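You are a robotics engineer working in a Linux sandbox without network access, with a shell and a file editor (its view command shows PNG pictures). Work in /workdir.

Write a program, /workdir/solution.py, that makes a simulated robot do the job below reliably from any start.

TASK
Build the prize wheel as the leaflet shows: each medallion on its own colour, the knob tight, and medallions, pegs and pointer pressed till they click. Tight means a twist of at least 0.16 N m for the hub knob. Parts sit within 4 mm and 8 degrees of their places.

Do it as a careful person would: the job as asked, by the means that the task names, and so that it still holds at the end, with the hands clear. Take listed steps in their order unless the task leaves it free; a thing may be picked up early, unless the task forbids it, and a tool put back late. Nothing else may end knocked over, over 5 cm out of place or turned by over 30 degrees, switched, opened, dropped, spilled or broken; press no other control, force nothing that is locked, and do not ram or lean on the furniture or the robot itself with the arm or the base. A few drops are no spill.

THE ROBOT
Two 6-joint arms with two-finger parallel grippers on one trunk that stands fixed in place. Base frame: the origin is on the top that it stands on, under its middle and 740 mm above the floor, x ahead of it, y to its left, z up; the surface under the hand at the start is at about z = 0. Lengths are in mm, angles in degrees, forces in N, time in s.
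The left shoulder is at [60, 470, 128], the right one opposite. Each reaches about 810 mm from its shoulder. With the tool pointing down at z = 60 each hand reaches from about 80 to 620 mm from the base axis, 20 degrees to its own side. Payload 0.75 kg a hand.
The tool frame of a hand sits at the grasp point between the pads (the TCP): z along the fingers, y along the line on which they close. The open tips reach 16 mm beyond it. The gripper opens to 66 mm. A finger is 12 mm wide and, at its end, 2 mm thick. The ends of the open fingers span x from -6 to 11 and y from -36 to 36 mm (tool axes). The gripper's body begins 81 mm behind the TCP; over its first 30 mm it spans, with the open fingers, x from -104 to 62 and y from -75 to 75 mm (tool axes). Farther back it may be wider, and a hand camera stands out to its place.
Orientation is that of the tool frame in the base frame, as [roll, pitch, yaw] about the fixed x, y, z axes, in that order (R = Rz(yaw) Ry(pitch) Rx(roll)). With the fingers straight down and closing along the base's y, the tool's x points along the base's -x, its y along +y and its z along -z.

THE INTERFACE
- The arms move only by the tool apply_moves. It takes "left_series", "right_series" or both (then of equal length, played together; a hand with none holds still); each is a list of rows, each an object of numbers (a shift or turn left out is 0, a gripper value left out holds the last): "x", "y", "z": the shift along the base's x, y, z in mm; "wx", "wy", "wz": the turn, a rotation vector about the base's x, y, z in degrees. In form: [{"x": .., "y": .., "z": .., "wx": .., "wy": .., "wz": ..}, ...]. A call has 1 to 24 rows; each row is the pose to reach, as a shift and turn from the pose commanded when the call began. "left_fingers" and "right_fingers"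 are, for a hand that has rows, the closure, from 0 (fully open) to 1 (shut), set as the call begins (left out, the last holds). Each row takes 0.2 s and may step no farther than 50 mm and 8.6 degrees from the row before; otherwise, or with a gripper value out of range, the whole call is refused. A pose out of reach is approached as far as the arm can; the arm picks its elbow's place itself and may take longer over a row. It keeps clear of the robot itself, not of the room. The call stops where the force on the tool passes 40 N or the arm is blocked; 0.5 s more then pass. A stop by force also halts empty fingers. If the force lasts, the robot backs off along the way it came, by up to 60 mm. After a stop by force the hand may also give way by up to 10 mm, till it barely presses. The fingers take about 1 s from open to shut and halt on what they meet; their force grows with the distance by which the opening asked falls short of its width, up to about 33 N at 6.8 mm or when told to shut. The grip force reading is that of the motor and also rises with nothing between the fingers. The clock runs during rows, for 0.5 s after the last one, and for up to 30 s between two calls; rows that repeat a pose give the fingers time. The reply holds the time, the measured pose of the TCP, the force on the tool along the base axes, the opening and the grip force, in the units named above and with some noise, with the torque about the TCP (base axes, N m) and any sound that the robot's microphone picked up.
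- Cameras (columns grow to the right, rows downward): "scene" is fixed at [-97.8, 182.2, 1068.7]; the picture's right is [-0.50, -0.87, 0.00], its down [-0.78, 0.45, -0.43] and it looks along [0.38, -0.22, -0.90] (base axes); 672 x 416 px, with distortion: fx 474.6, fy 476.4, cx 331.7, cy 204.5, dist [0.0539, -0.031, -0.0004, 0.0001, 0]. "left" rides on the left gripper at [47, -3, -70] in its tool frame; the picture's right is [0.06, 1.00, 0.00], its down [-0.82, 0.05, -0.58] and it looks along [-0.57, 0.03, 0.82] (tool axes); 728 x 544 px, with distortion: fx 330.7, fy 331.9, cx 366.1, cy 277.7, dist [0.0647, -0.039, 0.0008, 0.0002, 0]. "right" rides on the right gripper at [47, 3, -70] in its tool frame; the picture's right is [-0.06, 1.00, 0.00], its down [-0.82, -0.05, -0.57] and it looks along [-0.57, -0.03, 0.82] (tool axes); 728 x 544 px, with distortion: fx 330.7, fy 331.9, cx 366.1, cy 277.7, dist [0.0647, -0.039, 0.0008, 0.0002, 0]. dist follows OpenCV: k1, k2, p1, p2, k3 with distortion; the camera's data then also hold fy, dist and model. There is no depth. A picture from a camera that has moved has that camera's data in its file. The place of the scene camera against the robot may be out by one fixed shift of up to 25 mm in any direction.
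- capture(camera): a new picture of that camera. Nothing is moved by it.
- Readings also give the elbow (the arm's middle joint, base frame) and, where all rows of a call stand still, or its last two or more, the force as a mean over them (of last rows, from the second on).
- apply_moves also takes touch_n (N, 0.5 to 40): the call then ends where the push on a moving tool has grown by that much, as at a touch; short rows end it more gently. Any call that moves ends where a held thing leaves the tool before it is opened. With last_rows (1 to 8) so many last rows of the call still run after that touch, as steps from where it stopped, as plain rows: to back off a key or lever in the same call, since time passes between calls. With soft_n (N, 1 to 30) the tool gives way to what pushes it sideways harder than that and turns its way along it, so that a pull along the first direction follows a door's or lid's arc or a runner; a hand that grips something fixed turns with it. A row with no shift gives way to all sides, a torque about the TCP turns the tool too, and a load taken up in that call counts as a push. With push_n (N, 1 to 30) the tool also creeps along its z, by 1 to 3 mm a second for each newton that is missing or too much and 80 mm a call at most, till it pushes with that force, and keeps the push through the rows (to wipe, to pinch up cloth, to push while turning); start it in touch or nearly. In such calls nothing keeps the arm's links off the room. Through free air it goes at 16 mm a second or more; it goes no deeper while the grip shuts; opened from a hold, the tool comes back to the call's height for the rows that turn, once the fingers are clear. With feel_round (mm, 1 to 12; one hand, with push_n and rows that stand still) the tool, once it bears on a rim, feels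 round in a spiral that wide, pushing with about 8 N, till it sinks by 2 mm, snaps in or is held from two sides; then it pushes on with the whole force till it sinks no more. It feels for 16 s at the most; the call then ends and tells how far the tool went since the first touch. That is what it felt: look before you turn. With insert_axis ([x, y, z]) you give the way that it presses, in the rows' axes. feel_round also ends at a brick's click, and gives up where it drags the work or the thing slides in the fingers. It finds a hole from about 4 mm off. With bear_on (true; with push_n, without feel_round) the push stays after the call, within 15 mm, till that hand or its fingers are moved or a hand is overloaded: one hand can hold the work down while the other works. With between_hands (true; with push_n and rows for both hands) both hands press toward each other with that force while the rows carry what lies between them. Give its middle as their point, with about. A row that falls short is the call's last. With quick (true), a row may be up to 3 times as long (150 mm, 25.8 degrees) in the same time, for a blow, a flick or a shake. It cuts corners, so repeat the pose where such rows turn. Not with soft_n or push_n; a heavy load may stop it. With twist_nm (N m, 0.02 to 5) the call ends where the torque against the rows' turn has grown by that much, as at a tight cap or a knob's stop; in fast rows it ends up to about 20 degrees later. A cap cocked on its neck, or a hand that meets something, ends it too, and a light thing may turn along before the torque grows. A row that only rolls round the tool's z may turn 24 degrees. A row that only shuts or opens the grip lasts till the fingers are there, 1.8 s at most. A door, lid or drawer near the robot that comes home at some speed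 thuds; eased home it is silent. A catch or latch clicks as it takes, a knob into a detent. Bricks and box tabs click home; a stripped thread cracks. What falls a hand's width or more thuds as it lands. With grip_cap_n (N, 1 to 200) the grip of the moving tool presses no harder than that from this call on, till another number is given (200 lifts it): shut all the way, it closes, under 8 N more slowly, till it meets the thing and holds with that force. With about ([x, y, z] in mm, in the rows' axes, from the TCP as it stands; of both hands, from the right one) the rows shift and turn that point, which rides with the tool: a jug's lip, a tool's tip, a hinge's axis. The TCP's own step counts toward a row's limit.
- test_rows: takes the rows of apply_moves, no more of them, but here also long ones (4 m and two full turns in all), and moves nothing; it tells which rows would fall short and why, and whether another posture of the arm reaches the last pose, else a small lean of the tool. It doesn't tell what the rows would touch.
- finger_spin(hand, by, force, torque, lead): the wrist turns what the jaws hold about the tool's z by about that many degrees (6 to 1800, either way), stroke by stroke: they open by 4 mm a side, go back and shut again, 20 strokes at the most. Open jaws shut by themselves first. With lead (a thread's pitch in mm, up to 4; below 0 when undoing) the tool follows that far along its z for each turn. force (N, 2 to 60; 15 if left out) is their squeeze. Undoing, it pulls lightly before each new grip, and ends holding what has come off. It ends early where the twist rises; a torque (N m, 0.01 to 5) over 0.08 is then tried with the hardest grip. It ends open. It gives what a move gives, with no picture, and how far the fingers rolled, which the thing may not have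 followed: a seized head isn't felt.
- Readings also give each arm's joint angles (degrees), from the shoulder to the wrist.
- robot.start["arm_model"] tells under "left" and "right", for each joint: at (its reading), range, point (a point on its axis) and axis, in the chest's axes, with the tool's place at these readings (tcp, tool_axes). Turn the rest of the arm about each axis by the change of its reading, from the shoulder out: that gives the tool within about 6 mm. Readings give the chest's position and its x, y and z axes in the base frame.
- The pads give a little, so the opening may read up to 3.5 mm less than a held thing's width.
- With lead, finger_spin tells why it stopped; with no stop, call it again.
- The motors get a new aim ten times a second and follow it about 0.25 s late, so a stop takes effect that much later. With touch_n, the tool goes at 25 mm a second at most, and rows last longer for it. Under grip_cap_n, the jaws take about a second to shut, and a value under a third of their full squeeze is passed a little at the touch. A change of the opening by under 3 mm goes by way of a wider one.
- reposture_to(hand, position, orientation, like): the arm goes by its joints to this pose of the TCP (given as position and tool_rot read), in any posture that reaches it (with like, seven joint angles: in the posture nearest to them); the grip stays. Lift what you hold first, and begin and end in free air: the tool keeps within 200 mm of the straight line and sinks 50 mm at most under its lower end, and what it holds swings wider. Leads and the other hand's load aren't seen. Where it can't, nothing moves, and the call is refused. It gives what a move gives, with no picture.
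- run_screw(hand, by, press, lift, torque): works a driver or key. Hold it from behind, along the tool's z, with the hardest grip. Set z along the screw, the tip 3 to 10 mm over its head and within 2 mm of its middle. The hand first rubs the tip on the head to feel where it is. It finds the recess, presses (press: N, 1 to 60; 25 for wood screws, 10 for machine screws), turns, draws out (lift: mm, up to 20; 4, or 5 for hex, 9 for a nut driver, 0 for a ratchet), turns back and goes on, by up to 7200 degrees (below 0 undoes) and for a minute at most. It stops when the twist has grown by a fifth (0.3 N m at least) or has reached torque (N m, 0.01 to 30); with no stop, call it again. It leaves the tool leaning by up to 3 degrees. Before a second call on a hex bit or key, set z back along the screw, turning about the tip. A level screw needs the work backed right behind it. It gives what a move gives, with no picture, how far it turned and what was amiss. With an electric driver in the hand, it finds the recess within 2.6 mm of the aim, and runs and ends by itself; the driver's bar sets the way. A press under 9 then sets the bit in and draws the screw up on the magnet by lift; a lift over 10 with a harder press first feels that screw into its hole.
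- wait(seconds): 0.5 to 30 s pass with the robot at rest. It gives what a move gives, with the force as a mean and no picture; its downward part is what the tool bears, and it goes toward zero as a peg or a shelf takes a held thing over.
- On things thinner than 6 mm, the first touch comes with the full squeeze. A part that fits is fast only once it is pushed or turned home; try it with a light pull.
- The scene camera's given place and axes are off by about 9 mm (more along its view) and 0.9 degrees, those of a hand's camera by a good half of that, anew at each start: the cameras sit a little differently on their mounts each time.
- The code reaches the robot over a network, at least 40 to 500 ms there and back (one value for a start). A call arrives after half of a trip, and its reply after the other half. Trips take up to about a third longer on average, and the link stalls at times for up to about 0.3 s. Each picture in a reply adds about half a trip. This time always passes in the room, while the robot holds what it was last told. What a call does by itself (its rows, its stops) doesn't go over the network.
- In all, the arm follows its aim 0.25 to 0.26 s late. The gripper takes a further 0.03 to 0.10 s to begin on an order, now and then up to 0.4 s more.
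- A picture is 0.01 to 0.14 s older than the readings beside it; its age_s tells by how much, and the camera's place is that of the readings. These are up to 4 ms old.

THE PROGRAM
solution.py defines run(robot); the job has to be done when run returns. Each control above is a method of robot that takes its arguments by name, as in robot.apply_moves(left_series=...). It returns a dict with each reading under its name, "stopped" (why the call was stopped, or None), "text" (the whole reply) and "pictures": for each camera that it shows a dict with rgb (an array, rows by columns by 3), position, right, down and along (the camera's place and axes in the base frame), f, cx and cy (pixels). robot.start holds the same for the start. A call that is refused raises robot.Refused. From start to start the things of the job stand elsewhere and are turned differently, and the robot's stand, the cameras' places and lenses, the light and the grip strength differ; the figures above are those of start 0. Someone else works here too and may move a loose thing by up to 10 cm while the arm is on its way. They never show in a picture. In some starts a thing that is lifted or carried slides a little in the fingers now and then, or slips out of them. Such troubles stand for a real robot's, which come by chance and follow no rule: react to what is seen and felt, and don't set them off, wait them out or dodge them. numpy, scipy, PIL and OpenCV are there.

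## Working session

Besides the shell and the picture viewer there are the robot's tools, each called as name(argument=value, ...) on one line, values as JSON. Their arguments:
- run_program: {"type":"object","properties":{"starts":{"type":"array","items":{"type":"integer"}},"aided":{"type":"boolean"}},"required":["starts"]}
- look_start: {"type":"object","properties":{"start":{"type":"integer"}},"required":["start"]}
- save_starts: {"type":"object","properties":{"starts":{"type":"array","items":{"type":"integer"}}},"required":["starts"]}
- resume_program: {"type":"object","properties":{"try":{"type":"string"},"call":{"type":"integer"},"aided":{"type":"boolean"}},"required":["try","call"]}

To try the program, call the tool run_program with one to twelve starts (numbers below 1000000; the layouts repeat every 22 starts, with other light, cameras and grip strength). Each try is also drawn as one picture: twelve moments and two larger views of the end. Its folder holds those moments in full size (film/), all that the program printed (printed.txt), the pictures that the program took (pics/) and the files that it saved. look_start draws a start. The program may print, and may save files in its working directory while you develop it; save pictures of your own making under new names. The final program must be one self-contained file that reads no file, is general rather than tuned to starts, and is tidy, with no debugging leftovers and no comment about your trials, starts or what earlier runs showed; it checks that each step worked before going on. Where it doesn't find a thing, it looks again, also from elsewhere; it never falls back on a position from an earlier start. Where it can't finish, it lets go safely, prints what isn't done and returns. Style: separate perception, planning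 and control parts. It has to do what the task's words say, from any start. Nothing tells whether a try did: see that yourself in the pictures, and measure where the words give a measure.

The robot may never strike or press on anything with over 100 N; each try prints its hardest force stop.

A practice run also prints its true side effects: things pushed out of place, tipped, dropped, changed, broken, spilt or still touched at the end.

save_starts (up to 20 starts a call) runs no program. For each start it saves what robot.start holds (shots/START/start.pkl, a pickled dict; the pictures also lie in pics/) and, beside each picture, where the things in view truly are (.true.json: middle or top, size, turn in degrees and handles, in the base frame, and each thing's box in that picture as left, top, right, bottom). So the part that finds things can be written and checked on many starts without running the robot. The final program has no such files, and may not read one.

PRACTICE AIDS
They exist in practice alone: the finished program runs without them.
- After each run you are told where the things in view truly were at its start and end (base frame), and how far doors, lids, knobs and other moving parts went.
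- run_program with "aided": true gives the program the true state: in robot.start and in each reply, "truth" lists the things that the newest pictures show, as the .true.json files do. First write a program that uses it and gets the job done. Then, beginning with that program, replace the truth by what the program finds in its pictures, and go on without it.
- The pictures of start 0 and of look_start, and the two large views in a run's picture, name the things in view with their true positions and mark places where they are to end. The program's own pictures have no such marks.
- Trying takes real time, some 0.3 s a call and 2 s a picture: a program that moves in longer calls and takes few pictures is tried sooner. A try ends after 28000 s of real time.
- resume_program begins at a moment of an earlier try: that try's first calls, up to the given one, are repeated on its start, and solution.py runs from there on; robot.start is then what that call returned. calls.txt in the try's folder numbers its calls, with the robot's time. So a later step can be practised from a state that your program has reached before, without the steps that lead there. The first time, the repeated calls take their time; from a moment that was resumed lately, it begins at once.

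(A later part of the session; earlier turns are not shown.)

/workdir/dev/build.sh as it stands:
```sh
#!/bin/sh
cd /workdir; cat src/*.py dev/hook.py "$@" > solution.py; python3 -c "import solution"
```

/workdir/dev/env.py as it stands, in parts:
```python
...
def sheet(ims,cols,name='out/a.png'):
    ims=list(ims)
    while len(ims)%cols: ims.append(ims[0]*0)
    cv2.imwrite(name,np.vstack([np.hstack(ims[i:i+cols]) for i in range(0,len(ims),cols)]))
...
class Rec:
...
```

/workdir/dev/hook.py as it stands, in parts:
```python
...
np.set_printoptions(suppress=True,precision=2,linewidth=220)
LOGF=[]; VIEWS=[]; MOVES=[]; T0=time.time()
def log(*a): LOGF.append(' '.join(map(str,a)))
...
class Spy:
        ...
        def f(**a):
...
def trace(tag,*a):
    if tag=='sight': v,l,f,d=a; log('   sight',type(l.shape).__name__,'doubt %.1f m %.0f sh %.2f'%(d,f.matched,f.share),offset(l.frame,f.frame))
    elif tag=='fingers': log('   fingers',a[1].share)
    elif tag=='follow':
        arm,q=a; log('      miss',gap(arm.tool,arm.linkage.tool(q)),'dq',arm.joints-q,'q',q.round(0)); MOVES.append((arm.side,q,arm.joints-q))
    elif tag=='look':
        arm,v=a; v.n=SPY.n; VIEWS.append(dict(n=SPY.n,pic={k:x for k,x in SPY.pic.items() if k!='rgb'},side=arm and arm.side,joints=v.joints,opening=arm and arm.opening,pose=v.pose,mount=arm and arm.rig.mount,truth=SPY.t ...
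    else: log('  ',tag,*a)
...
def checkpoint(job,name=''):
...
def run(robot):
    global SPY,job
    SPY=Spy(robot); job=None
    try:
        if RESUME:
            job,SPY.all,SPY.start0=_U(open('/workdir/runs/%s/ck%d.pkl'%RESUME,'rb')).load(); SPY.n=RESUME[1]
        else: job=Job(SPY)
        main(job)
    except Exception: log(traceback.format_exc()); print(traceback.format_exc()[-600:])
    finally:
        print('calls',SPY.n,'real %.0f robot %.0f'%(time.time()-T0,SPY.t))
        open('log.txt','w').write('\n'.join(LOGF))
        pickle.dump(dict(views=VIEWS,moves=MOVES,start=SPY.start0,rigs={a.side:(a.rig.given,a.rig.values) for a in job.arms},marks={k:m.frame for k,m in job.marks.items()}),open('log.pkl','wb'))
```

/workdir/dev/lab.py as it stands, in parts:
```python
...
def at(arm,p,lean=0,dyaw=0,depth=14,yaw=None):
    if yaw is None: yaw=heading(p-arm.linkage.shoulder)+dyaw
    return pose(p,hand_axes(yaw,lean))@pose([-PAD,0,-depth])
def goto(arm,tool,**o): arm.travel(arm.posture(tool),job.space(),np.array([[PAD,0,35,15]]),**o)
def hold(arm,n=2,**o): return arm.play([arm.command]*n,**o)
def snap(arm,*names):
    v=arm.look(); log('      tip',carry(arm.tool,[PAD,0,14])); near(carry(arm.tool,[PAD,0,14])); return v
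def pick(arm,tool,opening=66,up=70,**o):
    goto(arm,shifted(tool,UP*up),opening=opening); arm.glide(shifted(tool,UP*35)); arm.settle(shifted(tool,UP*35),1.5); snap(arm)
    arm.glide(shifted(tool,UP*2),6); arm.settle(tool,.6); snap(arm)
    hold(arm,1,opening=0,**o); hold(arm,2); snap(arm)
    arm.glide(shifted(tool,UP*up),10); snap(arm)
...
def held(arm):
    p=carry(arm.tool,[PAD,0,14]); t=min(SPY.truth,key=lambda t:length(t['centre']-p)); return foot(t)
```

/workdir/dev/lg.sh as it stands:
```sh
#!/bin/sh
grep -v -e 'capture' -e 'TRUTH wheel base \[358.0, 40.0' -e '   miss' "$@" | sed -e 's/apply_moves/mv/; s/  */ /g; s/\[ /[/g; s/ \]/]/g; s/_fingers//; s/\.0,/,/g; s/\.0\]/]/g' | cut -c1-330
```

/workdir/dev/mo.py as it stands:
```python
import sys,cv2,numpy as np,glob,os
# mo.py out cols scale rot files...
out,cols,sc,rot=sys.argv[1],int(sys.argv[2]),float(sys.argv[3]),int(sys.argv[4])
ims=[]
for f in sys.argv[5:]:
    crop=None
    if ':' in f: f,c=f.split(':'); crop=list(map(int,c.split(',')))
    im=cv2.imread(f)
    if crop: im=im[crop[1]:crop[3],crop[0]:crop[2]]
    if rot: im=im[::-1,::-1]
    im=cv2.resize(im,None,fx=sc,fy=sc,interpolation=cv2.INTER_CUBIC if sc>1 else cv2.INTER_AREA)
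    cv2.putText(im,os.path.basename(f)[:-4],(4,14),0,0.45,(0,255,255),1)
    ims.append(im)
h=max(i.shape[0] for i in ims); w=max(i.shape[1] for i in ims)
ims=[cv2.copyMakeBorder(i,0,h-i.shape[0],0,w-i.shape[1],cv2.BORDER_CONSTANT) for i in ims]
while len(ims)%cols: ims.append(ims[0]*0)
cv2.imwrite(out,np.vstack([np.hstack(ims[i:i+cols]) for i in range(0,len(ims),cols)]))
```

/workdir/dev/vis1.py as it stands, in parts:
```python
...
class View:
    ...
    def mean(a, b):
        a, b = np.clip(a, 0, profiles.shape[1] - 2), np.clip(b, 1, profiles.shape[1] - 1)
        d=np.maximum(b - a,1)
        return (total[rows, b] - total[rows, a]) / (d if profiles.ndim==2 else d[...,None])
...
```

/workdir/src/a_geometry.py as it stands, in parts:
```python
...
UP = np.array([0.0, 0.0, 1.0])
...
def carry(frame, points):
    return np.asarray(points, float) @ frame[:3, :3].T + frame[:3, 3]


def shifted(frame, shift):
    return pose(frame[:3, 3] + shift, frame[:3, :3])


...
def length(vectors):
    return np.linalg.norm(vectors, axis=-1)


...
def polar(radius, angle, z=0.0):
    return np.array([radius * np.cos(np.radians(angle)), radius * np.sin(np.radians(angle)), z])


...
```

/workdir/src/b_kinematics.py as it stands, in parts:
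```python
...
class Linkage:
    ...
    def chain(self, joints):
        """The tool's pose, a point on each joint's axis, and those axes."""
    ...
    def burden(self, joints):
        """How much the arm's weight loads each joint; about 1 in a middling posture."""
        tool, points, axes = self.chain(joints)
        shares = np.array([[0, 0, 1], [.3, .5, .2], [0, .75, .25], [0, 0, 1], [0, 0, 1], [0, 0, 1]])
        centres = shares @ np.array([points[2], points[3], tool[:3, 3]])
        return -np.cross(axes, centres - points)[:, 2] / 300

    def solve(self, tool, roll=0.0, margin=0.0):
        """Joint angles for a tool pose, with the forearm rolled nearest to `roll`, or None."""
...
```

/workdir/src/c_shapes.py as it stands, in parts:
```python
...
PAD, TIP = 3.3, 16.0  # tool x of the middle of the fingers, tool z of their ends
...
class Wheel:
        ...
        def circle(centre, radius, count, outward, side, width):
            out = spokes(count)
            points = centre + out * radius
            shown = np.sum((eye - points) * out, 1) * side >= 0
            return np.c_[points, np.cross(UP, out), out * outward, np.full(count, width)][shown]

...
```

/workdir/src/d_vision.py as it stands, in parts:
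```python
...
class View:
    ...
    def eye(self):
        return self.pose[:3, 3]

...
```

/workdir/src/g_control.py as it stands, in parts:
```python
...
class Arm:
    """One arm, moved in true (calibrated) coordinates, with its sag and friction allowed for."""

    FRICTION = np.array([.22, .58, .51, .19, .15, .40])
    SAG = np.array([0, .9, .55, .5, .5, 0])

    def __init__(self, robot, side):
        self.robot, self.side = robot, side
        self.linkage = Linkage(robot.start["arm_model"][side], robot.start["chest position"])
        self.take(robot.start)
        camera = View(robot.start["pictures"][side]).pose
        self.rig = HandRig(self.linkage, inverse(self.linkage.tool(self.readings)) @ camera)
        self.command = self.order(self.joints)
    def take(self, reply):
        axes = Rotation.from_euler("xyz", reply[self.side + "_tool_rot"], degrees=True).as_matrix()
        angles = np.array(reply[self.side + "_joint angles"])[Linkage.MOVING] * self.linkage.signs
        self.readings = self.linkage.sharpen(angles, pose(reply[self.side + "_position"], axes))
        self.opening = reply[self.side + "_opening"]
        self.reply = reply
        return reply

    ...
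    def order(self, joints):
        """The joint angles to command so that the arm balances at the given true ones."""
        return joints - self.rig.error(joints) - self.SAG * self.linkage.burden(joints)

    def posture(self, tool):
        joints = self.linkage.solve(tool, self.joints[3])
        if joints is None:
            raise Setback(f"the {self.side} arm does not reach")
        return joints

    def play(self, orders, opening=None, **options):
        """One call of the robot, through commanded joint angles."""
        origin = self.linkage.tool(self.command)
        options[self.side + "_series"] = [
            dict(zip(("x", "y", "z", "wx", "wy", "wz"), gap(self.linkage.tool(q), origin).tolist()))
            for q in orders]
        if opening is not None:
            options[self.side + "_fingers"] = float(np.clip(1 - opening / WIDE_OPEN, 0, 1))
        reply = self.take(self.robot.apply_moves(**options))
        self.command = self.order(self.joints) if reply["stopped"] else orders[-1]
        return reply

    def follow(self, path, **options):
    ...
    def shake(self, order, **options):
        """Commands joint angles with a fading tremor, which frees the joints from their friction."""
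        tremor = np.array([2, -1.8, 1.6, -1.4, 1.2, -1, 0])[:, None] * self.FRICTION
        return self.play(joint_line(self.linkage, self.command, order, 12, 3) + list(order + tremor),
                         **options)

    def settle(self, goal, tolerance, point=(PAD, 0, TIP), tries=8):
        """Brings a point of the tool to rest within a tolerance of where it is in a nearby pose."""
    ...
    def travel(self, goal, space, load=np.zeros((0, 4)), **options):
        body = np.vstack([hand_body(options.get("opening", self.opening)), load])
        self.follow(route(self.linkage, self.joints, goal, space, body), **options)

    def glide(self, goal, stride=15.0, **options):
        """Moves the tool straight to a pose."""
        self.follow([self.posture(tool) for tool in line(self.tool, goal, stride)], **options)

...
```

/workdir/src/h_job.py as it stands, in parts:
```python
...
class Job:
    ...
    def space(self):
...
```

```bash
cd /workdir && dev/lg.sh runs/019_start0/log.txt | grep -v -e settle -e 'mv [a-z]* \(8\|9\|1.\|2.\) {} ' -e 'T medal' | sed 's/tq [^]]*]//' | head -150
```

```text
 tip [335.2 -19.89 69.47]
 T base [361, 37, 45] yaw -90 tilt 0 [0, 91]
 T wheel [360, 58, 50] yaw -78 tilt 0 [34, 66]
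 T knob [361, 57, 76] yaw -144 tilt 0 [67, 85]
 T peg [335, -22, 70] yaw 174 tilt 0 [55, 85]
 T pointer [509, -274, 10] yaw 30 tilt 0 [0, 19]
 T tray [363, -260, 7] yaw -90 tilt 0 [0, 13]
 tip [336.55 -17.56 71.27]
 T peg [336, -19, 72] yaw 174 tilt 0 [57, 87]
#478 mv right 4 {} t 878.1 [333.9 -15.6 80.3] f [-2.9 -5.7 2.2]  op 10.5 32.8 
 tip [336.18 -18.43 64.97]
 T wheel [361, 58, 50] yaw -78 tilt 0 [34, 66]
 T peg [336, -20, 66] yaw 174 tilt 1 [50, 81]
#480 mv right 4 {} t 880.4 [334.1 -15.7 77.7] f [-2. -5.7 4.2]  op 10.5 33.1 
 tip [336.27 -18.44 62.73]
 T wheel [361, 57, 51] yaw -78 tilt 2 [31, 70]
 T peg [336, -20, 63] yaw 174 tilt 1 [48, 78]
#482 mv right 4 {} t 882.8 [334.1 -15.4 76.5] f [-3.1 -5.7 6.9]  op 10.5 33.1 
 tip [336.48 -18.58 61.36]
 T peg [336, -20, 62] yaw 174 tilt 1 [47, 77]
#484 mv right 4 {} t 884.9 [334.5 -15.6 74.6] f [-6.1 -10.4 9.5]  op 10.5 32.9 
 tip [336.98 -18.5 59.54]
 T wheel [361, 57, 51] yaw -78 tilt 2 [30, 71]
 T peg [336, -20, 60] yaw 175 tilt 2 [45, 75]
#486 mv right 4 {} t 887.1 [334.7 -15.5 70.8] f [-2.7 -5.9 9.3]  op 10.5 33.1 ['heard: snap']
 tip [337.31 -18.68 55.67]
 T wheel [361, 57, 51] yaw -77 tilt 2 [30, 71]
 T peg [337, -20, 56] yaw 175 tilt 2 [41, 72]
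#488 mv right 2 {} t 888.8 [334.9 -15.6 71.1] f [1.6 1.8 0.7]  op 10.5 33.0 
#489 mv right 4 {'right': 0.62} t 890.6 [335.2 -15.4 71.3] f [0.3 2.8 -0.5]  op 25.5 0.0 
#490 mv right 4 {} t 892.2 [335.3 -15.5 119.6] f [0.4 0.3 -5.6]  op 25.5 0.0 
 tip [337.48 -18.84 104.78]
 T wheel [361, 58, 50] yaw -77 tilt 0 [34, 66]
 T peg [337, -20, 58] yaw 175 tilt 4 [43, 74]
CHECKPOINT 491 peg done
#492 mv right 10 {'right': 0.39} t 895.6 [517.6 -352.8 98.] f [11.4 2.9 -0.5]  op 40.5 0.1 
#493 mv right 3 {} t 897.1 [516.6 -351.9 65.1] f [0.4 -0.4 3.4]  op 40.5 0.1 
 tip [516.91 -355.55 48.67]
 T tray [373, 316, 7] yaw -80 tilt 0 [0, 13]
#496 mv right 6 {} t 902.1 [516.5 -351.6 30.5] f [1.8 -0.2 3.5]  op 40.5 0.0 
 tip [515.78 -355.25 12.19]
#501 mv right 1 {'right': 1.0} t 911.9 [516.5 -352.4 27.9] f [-1.2 1. -0.4]  op 10.6 32.7 
#502 mv right 2 {} t 913.2 [516.6 -352.4 28.] f [-1. 0.4 0.4]  op 10.6 33.2 
 tip [515.87 -355.23 12.38]
 T peg [517, -353, 16] yaw -59 tilt 1 [1, 31]
 tip [516.66 -355.15 81.11]
 T peg [518, -353, 84] yaw -59 tilt 1 [69, 99]
 tip [418.02 -1.63 84.39]
 T peg [418, -1, 87] yaw -21 tilt 1 [72, 102]
 T leaflet [635, 38, 133] yaw -91 tilt 0 [0, 265]
 tip [417.65 -2.88 69.36]
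 T peg [418, -3, 72] yaw -21 tilt 1 [57, 88]
CHECKPOINT 513 peg hover
 tip [419.96 -2.61 69.75]
 T peg [420, -3, 73] yaw -21 tilt 1 [58, 88]
#520 mv right 5 {'push_n': 15, 'feel_round': 4, 'insert_axis': [0, 0, -1]} t 965.2 [419.7 3.6 75.6] f [6.7 9. 11.]  op 10.6 33.0 ['the right tool went since the first touch: [-0.7, -0.5, -0.2]']
 tip [422.64 1.07 60.69]
 T wheel [361, 57, 51] yaw -74 tilt 2 [31, 71]
 T peg [422, 1, 64] yaw -22 tilt 4 [48, 79]
#522 mv right 4 {} t 967.4 [419.4 3.3 75.5] f [6.4 7.5 10.]  op 10.6 33.2 
 tip [422.41 0.82 60.52]
 T wheel [361, 57, 51] yaw -74 tilt 2 [30, 71]
#524 mv right 4 {'right': 0.62} t 969.7 [415.8 -2.6 62.6] f [0.9 -1.2 2.4]  op 25.6 0.0 
#525 mv right 4 {} t 971.4 [407.8 -10. 87.2] f [0.2 0.3 -5.5]  op 25.6 0.0 
Traceback (most recent call last):
 File "solution.py", line 1063, in run
 main(job)
 ~~~~^^^^^
 File "solution.py", line 1116, in main
 hold(R,4,opening=25); R.glide(shifted(R.tool,UP*50)); snap(R)
 ~~~~~~~^^^^^^^^^^^^^^^^^^^^^^^
 File "solution.py", line 923, in glide
 self.follow([self.posture(tool) for tool in line(self.tool, goal, stride)], **options)
 ~~~~~~~~~~~^^^^^^^^^^^^^^^^^^^^^^^^^^^^^^^^^^^^^^^^^^^^^^^^^^^^^^^^^^^^^^^^^^^^^^^^^^^
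 File "solution.py", line 889, in follow
 raise Setback(f"the {self.side} arm was held up ({reply['stopped']})")
<run_path>.Setback: the right arm was held up (None)
```

```bash
cd /workdir && python3 - <<'E'
s=open('dev/hook.py').read()
s=s.replace("'/workdir/runs/%s/ck%d.pkl'%RESUME,'rb')).load(); SPY.n=RESUME[1]","""'/workdir/runs/%s/ck%d.pkl'%RESUME[:2],'rb')).load(); SPY.n=RESUME[-1]
            if len(RESUME)>2:
                for a in job.arms: a.take(robot.start); a.command=a.order(a.joints)""")
s=s.replace("    elif tag=='look':","    elif tag=='play': arm=a[0]; PLAYS.append((arm.side,arm.command,arm.readings,arm.reply[arm.side+'_wrist_force']+arm.reply[arm.side+'_torque']))\n    elif tag=='look':").replace("MOVES=[];","MOVES=[]; PLAYS=[];").replace("moves=MOVES,","moves=MOVES,plays=PLAYS,")
open('dev/hook.py','w').write(s)
s=open('src/g_control.py').read()
s=s.replace("""else orders[-1]
""","""else orders[-1]
        trace("play", self)  # DEV
""")
open('src/g_control.py','w').write(s)
E
cat > dev/x4.py <<'E'
RESUME=('019_start0',513,525)
def fine(arm,g,amp):
    pt=np.array([PAD,0,25.]); E=[]
    for i in range(4):
        miss=(carry(g,pt)-carry(arm.tool,pt))[:2]; E.append(length(miss))
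        _,P,A=arm.linkage.chain(arm.joints); Jw=np.radians(np.cross(A,carry(arm.tool,pt)-P))[3:5,:2].T
        d=np.zeros(6); d[3:5]=np.linalg.solve(Jw,miss); c=arm.command+d*(1 if i<2 else .6)
        arm.play([c+arm.FRICTION*[0,0,0,1,1,0]*x for x in amp]+[c])
    E.append(length((carry(g,pt)-carry(arm.tool,pt))[:2])); hold(arm,3); E.append(length((carry(g,pt)-carry(arm.tool,pt))[:2])); log('FINE',len(amp),np.array(E))
def main(job):
    R,L=job.right,job.left; J=np.eye(6); rng=np.random.default_rng(0)
    R.glide(shifted(R.tool,UP*60)); snap(R)
    for i in range(10):
        g=at(R,R.linkage.shoulder+polar(rng.uniform(350,580),rng.uniform(10,40),0),rng.uniform(5,25),rng.uniform(-30,30)); goto(R,g); R.settle(g,2.5)
        fine(R,g,[[2,-1.8,1.6,-1.4,1.2,-1],[3,-2.3,1.7,-1.2]][i%2])
    R.travel(R.posture(at(R,np.array([434,-40,110.]))),job.space()); snap(R)
    checkpoint(job,'lying')
E
dev/build.sh dev/lab.py dev/x4.py
```

```text
(no output)
```

resume_program(try="019_start0", call=525, aided=true)

```text
start 0: the program ran to its end; ended at 1122 s after 74 calls; force stops 0; side effects: none; picture: runs/020_start0/film.png
truly, at the start (base frame, mm): wheel base middle [358.0, 40.0, 45.0], turned -90.0 degrees; nylon bearing middle [386.0, -299.0, 10.0], turned 112.0 degrees; prize wheel middle [373.0, 316.0, 20.0], turned -60.0 degrees; long spacer middle [495.0, 57.0, 29.0], turned -103.0 degrees; red medallion middle [165.0, -375.0, 11.0], turned -103.0 degrees; yellow medallion middle [366.0, -188.0, 15.0], turned -4.0 degrees; green medallion middle [407.0, -472.0, 11.0], turned 142.0 degrees; blue medallion middle [275.0, -468.0, 11.0], turned 102.0 degrees; white medallion middle [347.0, -471.0, 11.0], turned -126.0 degrees; hub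 knob middle [156.0, -165.0, 9.0], turned -68.0 degrees; black medallion middle [190.0, -267.0, 11.0], turned 89.0 degrees; brass peg middle [500.0, 141.0, 15.0], turned -75.0 degrees; brass peg middle [189.0, -424.0, 15.0], turned -10.0 degrees; brass peg middle [152.0, -117.0, 15.0], turned 141.0 degrees; brass peg middle [448.0, -316.0, 19.0], turned 136.0 degrees; brass peg middle [516.0, -355.0, 15.0], turned -59.0 degrees
truly, at the end (base frame, mm): wheel base middle [361.0, 37.0, 45.0], turned -90.0 degrees; prize wheel middle [361.0, 57.0, 50.0], turned -79.0 degrees; long spacer middle [495.0, 57.0, 29.0], turned -103.0 degrees; red medallion middle [165.0, -375.0, 11.0], turned -103.0 degrees; yellow medallion middle [413.0, 39.0, 53.0], turned 7.0 degrees; green medallion middle [407.0, -472.0, 11.0], turned 142.0 degrees; blue medallion middle [275.0, -468.0, 11.0], turned 102.0 degrees; white medallion middle [347.0, -471.0, 11.0], turned -126.0 degrees; hub knob middle [361.0, 57.0, 76.0], turned -144.0 degrees; black medallion middle [190.0, -267.0, 11.0], turned 89.0 degrees; brass peg middle [500.0, 141.0, 15.0], turned -75.0 degrees; brass peg middle [189.0, -424.0, 15.0], turned -10.0 degrees; brass peg middle [152.0, -117.0, 15.0], turned 141.0 degrees; brass peg middle [335.0, -19.0, 58.0], turned 173.0 degrees; brass peg middle [435.0, -41.0, 28.0], turned -47.0 degrees; brass peg middle [332.0, -425.0, 15.0], turned 98.0 degrees
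Traceback (most recent call last):
  File "solution.py", line 1067, in run
    main(job)
    ~~~~^^^^^
  File "solution.py", line 1119, in main
    R.travel(R.posture(at(R,np.array([434,-40,110.]))),job.space()); snap(R)
             ~~~~~~~~~^^^^^^^^^^^^^^^^^^^^^^^^^^^^^^^^
  File "solution.py", line 862, in posture
    raise Setback(f"the {self.side} arm does not reach")
<run_path>.Setback: the right arm does not reach

calls 599 real 189 robot 72
```

```bash
cd /workdir && dev/lg.sh runs/020_start0/log.txt | grep -e FINE -e ' T peg' -e CHECK; python3 - <<'E'
exec(open('dev/env.py').read())
r=Rec('runs/020_start0'); K=r.rigs['right'].linkage
X=[];Y=[];B=[]
for s,c,q,w in r.D['plays']:
    w=np.array(w).ravel(); t,P,A=K.chain(q)
    tau=np.cross(A,t[:3,3]-P)@w[:3]/1000+A@w[3:]
    X.append(c-q);Y.append(tau);B.append(K.burden(q))
X,Y,B=map(np.array,(X,Y,B))
for j in range(6):
    M=np.c_[X[:,j],B[:,j],np.ones(len(X))]; k=np.linalg.lstsq(M,Y[:,j],rcond=None)[0]; print(j,k.round(3).tolist(),np.std(M@k-Y[:,j]).round(3),np.std(Y[:,j]).round(3),np.std(X[:,j]).round(3),np.mean(Y[:,j]).round(3))
E
f=$(ls runs/020_start0/pics/*right.png | tail -1); python3 dev/mo.py out/a.png 1 1 0 $f
```

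```text
 T peg [435, -41, 28] yaw -47 tilt 90 [22, 34]
FINE 6 [0.92 0.15 0.51 1.73 1.03 1.13]
FINE 4 [0.45 0.48 0.88 0.68 0.48 0.58]
FINE 6 [0.67 0.43 0.39 0.73 0.58 0.68]
FINE 4 [0.1 1.38 0.97 1.7 0.39 0.45]
FINE 6 [1.83 2.19 0.02 0.08 0.39 0.34]
FINE 4 [0.59 0.46 0.55 0.53 0.27 0.23]
FINE 6 [2.11 1.41 0.76 0.73 0.7 0.95]
FINE 4 [2.52 0.82 1.11 1.23 0.1 0.21]
FINE 6 [1.82 0.25 0.66 0.78 0.5 0.5]
FINE 4 [0.59 1.06 0.91 1.79 0.69 0.69]
0 [-0.265, 0.0, 0.058] 0.282 0.284 0.124 0.058
1 [0.774, 0.71, 0.397] 0.515 0.564 0.302 0.431
2 [-3.319, -0.329, -1.137] 1.249 1.612 0.308 0.177
3 [0.008, 0.527, 0.009] 0.126 0.132 0.219 0.015
4 [0.085, 1.692, -0.334] 1.029 1.033 0.312 -0.015
5 [-0.034, 0.0, 0.012] 0.062 0.062 0.219 0.012
```

View /workdir/out/a.png

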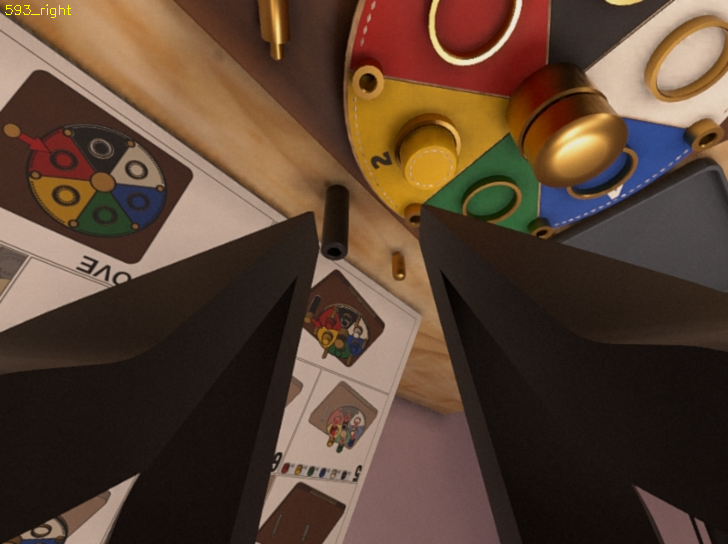

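```bash
cd /workdir && python3 - <<'E'
exec(open('dev/env.py').read())
r=Rec('runs/020_start0'); K=r.rigs['right'].linkage
P=r.D['plays']
for a,b in list(zip(P,P[1:]))[:38]:
    w=np.array(b[3]).ravel(); t,Q,A=K.chain(b[2]); tf=np.cross(A,t[:3,3]-Q)@w[:3]/1000; tt=A@w[3:]
    print((b[1]-a[1])[3:5],'dq',(b[2]-a[2]) if abs(b[2]-a[2]).max()<3 else '','c-q',(b[1]-b[2])[3:5],'tf',tf[:5],'tt',tt[3:])
E
```

```text
[-3.2  9.1] dq  c-q [ 0.47 -0.23] tf [ 0.11 -0.16 -3.6  -0.05 -2.92] tt [ 0.03 -0.1  -0.14]
[ 0.19 -0.15] dq [ 0.14 -0.08 -0.19 -0.11  0.22 -0.15] c-q [ 0.78 -0.6 ] tf [ 0.32  0.09 -0.32  0.12 -0.32] tt [0.05 0.1  0.01]
[0. 0.] dq [-0.43  0.72  0.66  1.06 -0.23 -0.27] c-q [-0.28 -0.36] tf [-0.08  1.18  2.    0.01  1.09] tt [ 0.03 -0.13  0.04]
[-0.1  0.1] dq [ 0.02  0.01 -0.02 -0.28 -0.08  0.07] c-q [-0.11 -0.19] tf [0.22 0.82 1.07 0.11 0.49] tt [-0.07  0.01  0.  ]
[0.   0.04] dq [ 0.02  0.01  0.07 -0.05 -0.17  0.03] c-q [-0.06  0.02] tf [-0.27  0.75  1.31 -0.07  0.72] tt [ 0.06 -0.13  0.02]
[0.01 0.08] dq [-0.02 -0.01  0.   -0.05 -0.31 -0.02] c-q [-0.   0.4] tf [-0.4  -1.01 -3.05 -0.22 -2.04] tt [0.04 0.1  0.02]
[0.07 0.26] dq [-0.02 -0.02 -0.02  0.33  0.66 -0.09] c-q [-0.26 -0.  ] tf [ 0.75 -0.25 -0.92  0.27 -0.64] tt [-0.02  0.07  0.06]
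[0. 0.] dq [ 0.   -0.02  0.03 -0.   -0.01  0.  ] c-q [-0.26  0.01] tf [ 0.08 -0.15 -0.97  0.01 -0.73] tt [-0.01  0.07  0.03]
[  8.19 -13.68] dq  c-q [ 0.17 -0.01] tf [ 0.2  -0.29 -3.74  0.2  -2.85] tt [-0.03  0.14  0.08]
[-0.19  0.15] dq [-0.14 -0.12 -0.1   0.01 -0.08 -0.01] c-q [-0.04  0.22] tf [0.48 0.69 0.66 0.13 0.25] tt [-0.05 -0.06  0.02]
[ 0.15 -0.23] dq [ 0.04  0.06 -0.13  0.12  0.22  0.08] c-q [-0.01 -0.24] tf [ 0.72 -0.16 -0.98  0.27 -0.7 ] tt [-0.03  0.08  0.03]
[-0.13  0.01] dq [-0.01 -0.06  0.08 -0.25  0.11 -0.  ] c-q [ 0.11 -0.34] tf [-0.31 -0.01  0.13 -0.11  0.1 ] tt [0.06 0.15 0.01]
[ 0.08 -0.12] dq [ 0.03  0.03 -0.09  0.24 -0.07  0.03] c-q [-0.05 -0.39] tf [ 0.2  -0.16 -0.93  0.1  -0.67] tt [-0.05  0.14  0.09]
[-0.11 -0.01] dq [-0.01 -0.   -0.01 -0.28 -0.08  0.02] c-q [ 0.11 -0.32] tf [0.04 0.04 0.28 0.   0.21] tt [ 0.04  0.15 -0.  ]
[0. 0.] dq [-0.01  0.01 -0.04 -0.    0.03 -0.  ] c-q [ 0.11 -0.35] tf [0.12 0.15 0.21 0.03 0.11] tt [0.06 0.13 0.02]
[-19.55  -7.88] dq  c-q [-0.54 -0.51] tf [ 0.19 -0.03 -3.11 -0.22 -2.13] tt [ 0.04  0.11 -0.06]
[0.19 0.15] dq [-0.01 -0.09  0.5   0.1  -0.5   0.11] c-q [-0.45  0.14] tf [ 0.19  0.61 -0.56  0.02 -0.63] tt [-0.05 -0.1  -0.04]
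[ 0.17 -0.27] dq [ 0.04 -0.02 -0.05 -0.32  0.15  0.11] c-q [ 0.05 -0.28] tf [ 0.06  0.56 -0.43 -0.01 -0.51] tt [0.17 0.16 0.17]
[ 0.02 -0.11] dq [-0.04 -0.   -0.05  0.13 -0.16 -0.12] c-q [-0.06 -0.23] tf [-0.07  1.09  0.85  0.07  0.16] tt [-0.07 -0.11 -0.05]
[-0.01  0.06] dq [-0.05 -0.06  0.03  0.07  0.24 -0.09] c-q [-0.14 -0.41] tf [-0.3   1.32  2.19  0.11  1.  ] tt [ 0.01 -0.08  0.06]
[ 0.02 -0.11] dq [ 0.06  0.01 -0.12 -0.22 -0.12  0.16] c-q [ 0.1 -0.4] tf [ 0.15  0.3  -0.03  0.05 -0.14] tt [ 0.02 -0.04  0.03]
[0. 0.] dq [-0.01  0.01 -0.03  0.01  0.02 -0.02] c-q [ 0.1  -0.42] tf [ 0.4   0.26 -0.29  0.11 -0.32] tt [-0.02 -0.07  0.01]
[6.23 7.14] dq  c-q [ 0.18 -0.33] tf [-0.15  1.61  4.31  0.18  2.8 ] tt [ 0.04 -0.1   0.12]
[-0.19 -0.15] dq [ 0.31  0.09  0.12  0.06 -0.01  0.29] c-q [-0.07 -0.47] tf [0.04 0.28 0.15 0.02 0.01] tt [-0.05  0.03 -0.  ]
[0.05 0.36] dq [-0.   -0.02  0.06 -0.06 -0.44  0.03] c-q [0.04 0.33] tf [ 0.02 -0.61 -1.81 -0.09 -1.2 ] tt [-0.01  0.12  0.01]
[0.08 0.36] dq [-0.02 -0.03  0.02  0.32  0.54 -0.07] c-q [-0.19  0.15] tf [ 0.12  0.53 -0.12  0.04 -0.32] tt [ 0.07 -0.09  0.06]
[-0.11 -0.12] dq [-0.01  0.07 -0.12 -0.29  0.36  0.02] c-q [-0.   -0.33] tf [-0.46  1.02  1.74 -0.05  0.98] tt [-0.03  0.04 -0.04]
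[ 0.09 -0.26] dq [ 0.01 -0.06  0.06  0.   -0.53  0.02] c-q [ 0.08 -0.06] tf [0.38 0.67 1.01 0.18 0.52] tt [-0.08 -0.07 -0.04]
[0. 0.] dq [-0.    0.02 -0.05  0.    0.03 -0.01] c-q [ 0.08 -0.09] tf [0.24 0.74 0.88 0.13 0.39] tt [-0.05 -0.06 -0.06]
[ 7.23 12.63] dq  c-q [0.16 0.47] tf [0.02 2.19 4.69 0.03 3.2 ] tt [-0.03 -0.08  0.06]
[-0.19 -0.15] dq [-0.06  0.02 -0.14  0.09  0.62  0.11] c-q [-0.11 -0.3 ] tf [0.01 1.96 3.72 0.02 2.43] tt [-0.03 -0.09  0.06]
[-0.18 -0.14] dq [-0.04  0.04 -0.11 -0.3  -0.83 -0.05] c-q [0.01 0.38] tf [ 0.5  -0.34 -0.84  0.17 -0.6 ] tt [0.02 0.15 0.04]
[0.12 0.56] dq [ 0.   -0.05  0.22  0.12  0.33 -0.03] c-q [0.01 0.61] tf [0.4  0.69 0.83 0.14 0.42] tt [-0.03 -0.11  0.09]
[-0.  0.] dq [-0.   -0.01  0.02 -0.02 -0.    0.1 ] c-q [0.03 0.62] tf [ 0.07  0.41 -0.07  0.03 -0.27] tt [-0.01  0.02  0.05]
[ 0.01 -0.01] dq [-0.01  0.02 -0.04  0.01  0.12 -0.01] c-q [0.04 0.49] tf [ 0.05 -0.16 -0.16  0.02 -0.07] tt [-0.05  0.04  0.07]
[0. 0.] dq [-0.01  0.02 -0.04  0.    0.01 -0.01] c-q [0.04 0.47] tf [ 0.05  0.18 -0.09  0.02 -0.17] tt [-0.02  0.04  0.06]
[  5.54 -25.5 ] dq  c-q [-0.27 -0.01] tf [ 0.11 -0.19 -2.78  0.15 -1.65] tt [0.02 0.09 0.09]
[-0.19  0.15] dq [ 0.11 -0.14  0.6  -0.46 -0.35  0.36] c-q [-0.    0.49] tf [-0.25  0.9   1.67 -0.16  0.65] tt [-0.04 -0.09 -0.08]
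```

```bash
cd /workdir && cat > dev/x4.py <<'E'
RESUME=('019_start0',513,525)
def main(job):
    R,L=job.right,job.left; J=np.eye(6); rng=np.random.default_rng(0)
    R.glide(shifted(R.tool,UP*60))
    g=at(R,R.linkage.shoulder+polar(500,30,0),15); goto(R,g); R.settle(g,2.5)
    for w in (np.array([1,0,0,0,1,0]),np.array([0,0,2,1,0,0]),np.array([0,2,0,0,0,1])):
        c0=R.command; q0=R.readings
        for x in list(range(1,11))+list(range(9,-11,-1))+list(range(-9,3)):
            R.play([c0+w*x*.1]); log('S',x,*(R.readings-q0).round(3))
        R.shake(c0)
    goto(R,at(R,np.array([434,-40,110.]),10)); snap(R)
    checkpoint(job,'lying')
E
dev/build.sh dev/lab.py dev/x4.py; cat > dev/plot.py <<'E'
import numpy as np,cv2
def plot(series,w=500,h=300,title='',pts=False):
    im=np.full((h,w,3),255,np.uint8); X=np.hstack([s[0] for s in series]); Y=np.hstack([s[1] for s in series])
    x0,x1,y0,y1=X.min(),X.max(),Y.min(),Y.max(); f=lambda x,y:np.c_[40+(np.array(x)-x0)/(x1-x0+1e-9)*(w-50),h-20-(np.array(y)-y0)/(y1-y0+1e-9)*(h-40)].astype(np.int32)
    cols=[(0,0,0),(0,0,255),(255,0,0),(0,160,0),(200,0,200),(0,160,200),(160,160,0)]
    cv2.polylines(im,[f([x0,x1],[0,0])],False,(200,200,200))
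    for i,(x,y) in enumerate(series):
        P=f(x,y)
        if not pts: cv2.polylines(im,[P],False,cols[i%7],1,cv2.LINE_AA)
        for p in P: cv2.circle(im,tuple(p.tolist()),2 if len(P)<150 else 1,cols[i%7],-1)
    for t,p in (('%.2f'%y1,(0,22)),('%.2f'%y0,(0,h-20)),('%.1f'%x0,(40,h-5)),('%.1f'%x1,(w-45,h-5)),(title,(w//2,12))): cv2.putText(im,t,p,0,.4,(0,0,0))
    return im
E
```

```text
(no output)
```

resume_program(try="019_start0", call=525, aided=true)

```text
start 0: the program ran to its end; ended at 1125 s after 135 calls; force stops 0; side effects: none; picture: runs/021_start0/film.png
truly, at the start (base frame, mm): wheel base middle [358.0, 40.0, 45.0], turned -90.0 degrees; nylon bearing middle [386.0, -299.0, 10.0], turned 112.0 degrees; prize wheel middle [373.0, 316.0, 20.0], turned -60.0 degrees; long spacer middle [495.0, 57.0, 29.0], turned -103.0 degrees; red medallion middle [165.0, -375.0, 11.0], turned -103.0 degrees; yellow medallion middle [366.0, -188.0, 15.0], turned -4.0 degrees; green medallion middle [407.0, -472.0, 11.0], turned 142.0 degrees; blue medallion middle [275.0, -468.0, 11.0], turned 102.0 degrees; white medallion middle [347.0, -471.0, 11.0], turned -126.0 degrees; hub knob middle [156.0, -165.0, 9.0], turned -68.0 degrees; black medallion middle [190.0, -267.0, 11.0], turned 89.0 degrees; brass peg middle [500.0, 141.0, 15.0], turned -75.0 degrees; brass peg middle [189.0, -424.0, 15.0], turned -10.0 degrees; brass peg middle [152.0, -117.0, 15.0], turned 141.0 degrees; brass peg middle [448.0, -316.0, 19.0], turned 136.0 degrees; brass peg middle [516.0, -355.0, 15.0], turned -59.0 degrees
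truly, at the end (base frame, mm): wheel base middle [361.0, 37.0, 45.0], turned -90.0 degrees; prize wheel middle [361.0, 57.0, 50.0], turned -79.0 degrees; long spacer middle [495.0, 57.0, 29.0], turned -103.0 degrees; red medallion middle [165.0, -375.0, 11.0], turned -103.0 degrees; yellow medallion middle [413.0, 39.0, 53.0], turned 7.0 degrees; blue medallion middle [275.0, -468.0, 11.0], turned 102.0 degrees; hub knob middle [361.0, 57.0, 76.0], turned -144.0 degrees; black medallion middle [190.0, -267.0, 11.0], turned 89.0 degrees; brass peg middle [500.0, 141.0, 15.0], turned -75.0 degrees; brass peg middle [189.0, -424.0, 15.0], turned -10.0 degrees; brass peg middle [152.0, -117.0, 15.0], turned 141.0 degrees; brass peg middle [335.0, -19.0, 58.0], turned 173.0 degrees; brass peg middle [435.0, -41.0, 28.0], turned -47.0 degrees; leaflet middle [635.0, 38.0, 133.0], turned -91.0 degrees; fittings tray middle [363.0, -260.0, 7.0], turned -90.0 degrees; wheel tray middle [373.0, 316.0, 7.0], turned -80.0 degrees
calls 660 real 86 robot 85
```

```bash
cd /workdir && grep CHECK runs/021_start0/log.txt; python3 - <<'E'
exec(open('dev/env.py').read()); exec(open('dev/plot.py').read())
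D=np.array([[float(x) for x in l.split()[1:]] for l in open('runs/021_start0/log.txt') if l.startswith('S ')]).reshape(3,-1,7)
ims=[]
for j,k,w in ((0,0,1),(1,2,2),(2,1,2),(3,1,1),(4,0,1),(5,2,1)):
    n=np.arange(D.shape[1]); ims.append(plot([(n,D[k,:,0]*w*.1),(n,D[k,:,1+j])],title='j%d'%(j+1)))
sheet(ims,3)
E
```

```text
CHECKPOINT 660 lying
```

View /workdir/out/a.png

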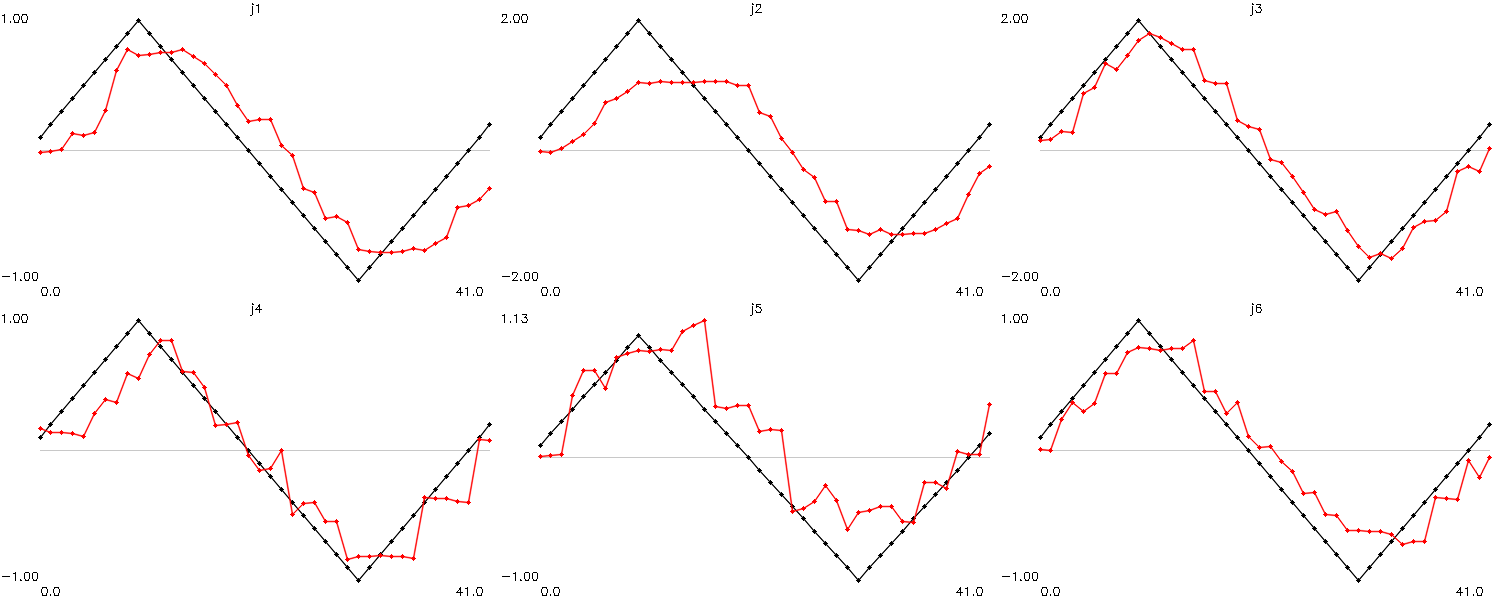

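```bash
cd /workdir && cat > dev/x4.py <<'E'
RESUME=('021_start0',660)
def main(job):
    R,L=job.right,job.left; J=np.eye(6)
    p=np.array([435,-41,27.5])-polar(9,43); g=at(R,p,0,yaw=43); pick(R,g,opening=30,up=40)
    checkpoint(job,'lying held')
    for cap in (6,3,2,1.5,1):
        hold(R,8,opening=0,grip_cap_n=cap); snap(R); R.shake(R.order(R.joints)); snap(R)
    hold(R,4,opening=0,grip_cap_n=200); snap(R)
    checkpoint(job,'pivoted')
E
dev/build.sh dev/lab.py dev/x4.py
```

```text
(no output)
```

resume_program(try="021_start0", call=660, aided=true)

```text
start 0: the program ran to its end; ended at 1185 s after 39 calls; force stops 0; side effects: wheel peg is still touched; picture: runs/022_start0/film.png
truly, at the start (base frame, mm): wheel base middle [358.0, 40.0, 45.0], turned -90.0 degrees; nylon bearing middle [386.0, -299.0, 10.0], turned 112.0 degrees; prize wheel middle [373.0, 316.0, 20.0], turned -60.0 degrees; long spacer middle [495.0, 57.0, 29.0], turned -103.0 degrees; red medallion middle [165.0, -375.0, 11.0], turned -103.0 degrees; yellow medallion middle [366.0, -188.0, 15.0], turned -4.0 degrees; green medallion middle [407.0, -472.0, 11.0], turned 142.0 degrees; blue medallion middle [275.0, -468.0, 11.0], turned 102.0 degrees; white medallion middle [347.0, -471.0, 11.0], turned -126.0 degrees; hub knob middle [156.0, -165.0, 9.0], turned -68.0 degrees; black medallion middle [190.0, -267.0, 11.0], turned 89.0 degrees; brass peg middle [500.0, 141.0, 15.0], turned -75.0 degrees; brass peg middle [189.0, -424.0, 15.0], turned -10.0 degrees; brass peg middle [152.0, -117.0, 15.0], turned 141.0 degrees; brass peg middle [448.0, -316.0, 19.0], turned 136.0 degrees; brass peg middle [516.0, -355.0, 15.0], turned -59.0 degrees
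truly, at the end (base frame, mm): wheel base middle [361.0, 37.0, 45.0], turned -90.0 degrees; prize wheel middle [361.0, 57.0, 50.0], turned -79.0 degrees; long spacer middle [495.0, 57.0, 29.0], turned -103.0 degrees; red medallion middle [165.0, -375.0, 11.0], turned -103.0 degrees; yellow medallion middle [413.0, 39.0, 53.0], turned 7.0 degrees; green medallion middle [407.0, -472.0, 11.0], turned 142.0 degrees; blue medallion middle [275.0, -468.0, 11.0], turned 102.0 degrees; hub knob middle [361.0, 57.0, 76.0], turned -144.0 degrees; black medallion middle [190.0, -267.0, 11.0], turned 89.0 degrees; brass peg middle [500.0, 141.0, 15.0], turned -75.0 degrees; brass peg middle [189.0, -424.0, 15.0], turned -10.0 degrees; brass peg middle [152.0, -117.0, 15.0], turned 141.0 degrees; brass peg middle [335.0, -19.0, 58.0], turned 173.0 degrees; brass peg middle [431.0, -46.0, 59.0], turned -47.0 degrees; leaflet middle [635.0, 38.0, 133.0], turned -91.0 degrees; fittings tray middle [363.0, -260.0, 7.0], turned -90.0 degrees
calls 699 real 138 robot 56
```

```bash
cd /workdir && dev/lg.sh runs/022_start0/log.txt | grep -v -e settle -e 'mv [a-z]* \(8\|9\|1.\|2.\) {} ' -e 'T medal' | sed 's/tq [^]]*]//' | tail -42; python3 dev/mo.py out/a.png 7 0.9 0 $(for f in runs/022_start0/pics/*right.png; do echo $f:240,50,490,350; done)
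```

```text
 T wheel [361, 57, 50] yaw -79 tilt 0 [34, 66]
 T knob [361, 57, 76] yaw -144 tilt 0 [67, 85]
 T peg [335, -19, 58] yaw 173 tilt 3 [43, 74]
 T peg [435, -41, 28] yaw -47 tilt 90 [22, 34]
 T pointer [509, -274, 10] yaw 30 tilt 0 [0, 19]
 T leaflet [635, 38, 133] yaw -91 tilt 0 [0, 265]
#665 mv right 7 {} t 1132.1 [431.7 -40.3 42.9] f [2.2 0.7 3.2]  op 29.5 0.0 
 tip [429.54 -47.38 28.19]
#673 mv right 1 {'right': 1.0} t 1148.9 [431.6 -39.9 40.8] f [4. 4.2 0.6]  op 10.5 33.6 
#674 mv right 2 {} t 1150.2 [431.6 -40. 40.8] f [3.9 4.5 -0.7]  op 10.5 32.8 
 tip [430.14 -46.97 27.84]
 T peg [435, -42, 28] yaw -46 tilt 90 [22, 34]
#676 mv right 4 {} t 1152.6 [429.9 -41.5 74.9] f [1.1 0. -5.8]  op 10.5 33.1 
 tip [427.9 -48.72 62.35]
 T peg [433, -43, 62] yaw -47 tilt 89 [56, 69]
CHECKPOINT 677 lying held
#678 mv right 8 {'grip_cap_n': 6, 'right': 1.0} t 1155.7 [430.1 -40.8 80.1] f [-2.3 -3.2 -5.]  op 11.1 8.1 
 tip [428.34 -48. 67.25]
 T peg [434, -42, 67] yaw -47 tilt 89 [61, 74]
 tip [427.54 -49.54 64.23]
 T peg [433, -44, 64] yaw -47 tilt 89 [58, 71]
#682 mv right 8 {'grip_cap_n': 3, 'right': 1.0} t 1161.6 [429.4 -42.6 78.4] f [-8. -9.9 -4.3]  op 11.3 4.4 
 tip [427.35 -49.65 65.8]
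 T peg [433, -44, 66] yaw -47 tilt 89 [59, 72]
 tip [426.71 -50.13 63.75]
 T peg [432, -45, 64] yaw -47 tilt 89 [57, 71]
#686 mv right 8 {'grip_cap_n': 2, 'right': 1.0} t 1167.6 [428.7 -43.1 76.7] f [4.1 4.2 0.3]  op 11.3 4.4 
 tip [426.83 -50.13 63.86]
 tip [425.51 -51.01 60.38]
 T peg [431, -46, 61] yaw -47 tilt 88 [54, 67]
#690 mv right 8 {'grip_cap_n': 1.5, 'right': 1.0} t 1173.6 [427.5 -44. 73.7] f [-3.2 -2.4 -2.6]  op 11.5 3.6 
 tip [425.66 -51.18 60.88]
 T peg [431, -46, 61] yaw -47 tilt 88 [54, 68]
 tip [426.11 -50.58 61.19]
 T peg [431, -45, 61] yaw -47 tilt 89 [55, 68]
#694 mv right 8 {'grip_cap_n': 1, 'right': 1.0} t 1179.7 [427.8 -43.7 74.3] f [7.4 9.4 1.6]  op 11.5 3.5 
 tip [425.97 -50.84 60.96]
 tip [425.1 -51.29 59.31]
 T peg [431, -46, 59] yaw -47 tilt 88 [52, 66]
#698 mv right 4 {'grip_cap_n': 200, 'right': 1.0} t 1184.8 [427.5 -44.1 72.2] f [0.9 1.7 0.6]  op 10.5 33.2 
 tip [425.42 -51.27 59.46]
CHECKPOINT 699 pivoted
```

View /workdir/out/a.png

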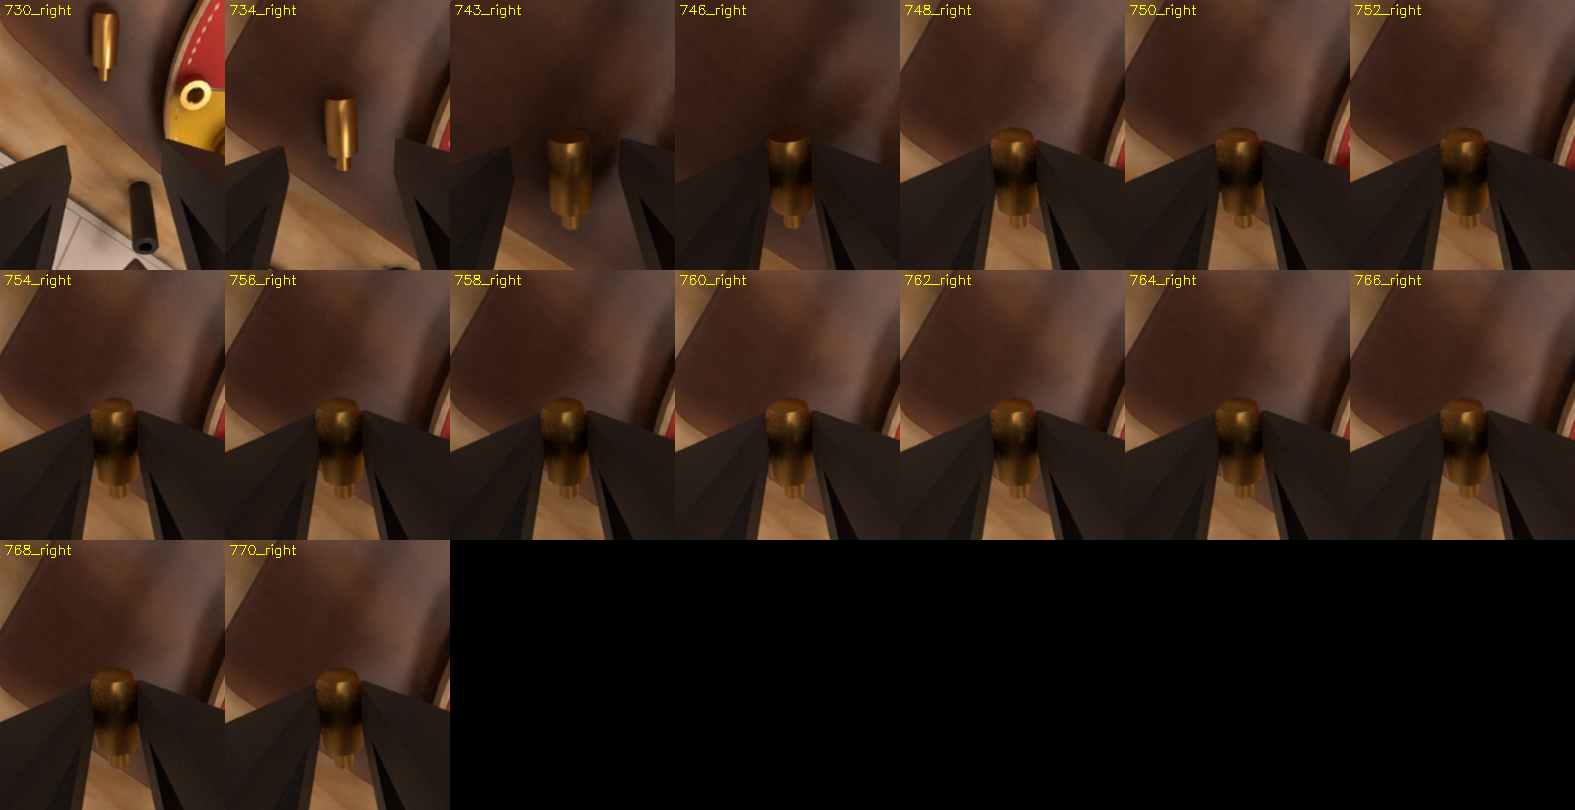

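```bash
cd /workdir && sed -i 's/SAG = np.array(\[0, .9, .55/SAG = np.array([0, 1.02, .58/' src/g_control.py && cat > dev/x4.py <<'E'
RESUME=('022_start0',699)
def main(job):
    R,L=job.right,job.left; J=np.eye(6)
    g=at(R,np.array([200,-30,7.]),0,yaw=150); goto(R,shifted(g,UP*50)); R.glide(shifted(g,UP*5)); R.settle(shifted(g,UP*3),1); R.glide(g,3); hold(R,4,opening=30); R.glide(shifted(g,UP*40)); snap(R)
    c=held(R)+UP*5.5; p=c+polar(1,150); g=at(R,p,0,yaw=-30); pick(R,g,opening=30,up=40,grip_cap_n=8)
    checkpoint(job,'lying held')
    g=at(R,np.array([361-105-7.,-55,17]),20,yaw=0); goto(R,shifted(g,UP*22)); R.settle(shifted(g,UP*22),.8); snap(R)
    for dz in (14,10,6,3,0): R.glide(shifted(g,UP*dz),2); snap(R)
    for dx in (1.5,3,4.5): R.glide(shifted(g,[dx,0,0]),2); snap(R)
    R.glide(shifted(g,[-10,0,10]),3); hold(R,4,opening=0,grip_cap_n=200); R.glide(shifted(g,[-10,0,60])); snap(R)
    checkpoint(job,'pivoted')
E
dev/build.sh dev/lab.py dev/x4.py
```

```text
(no output)
```

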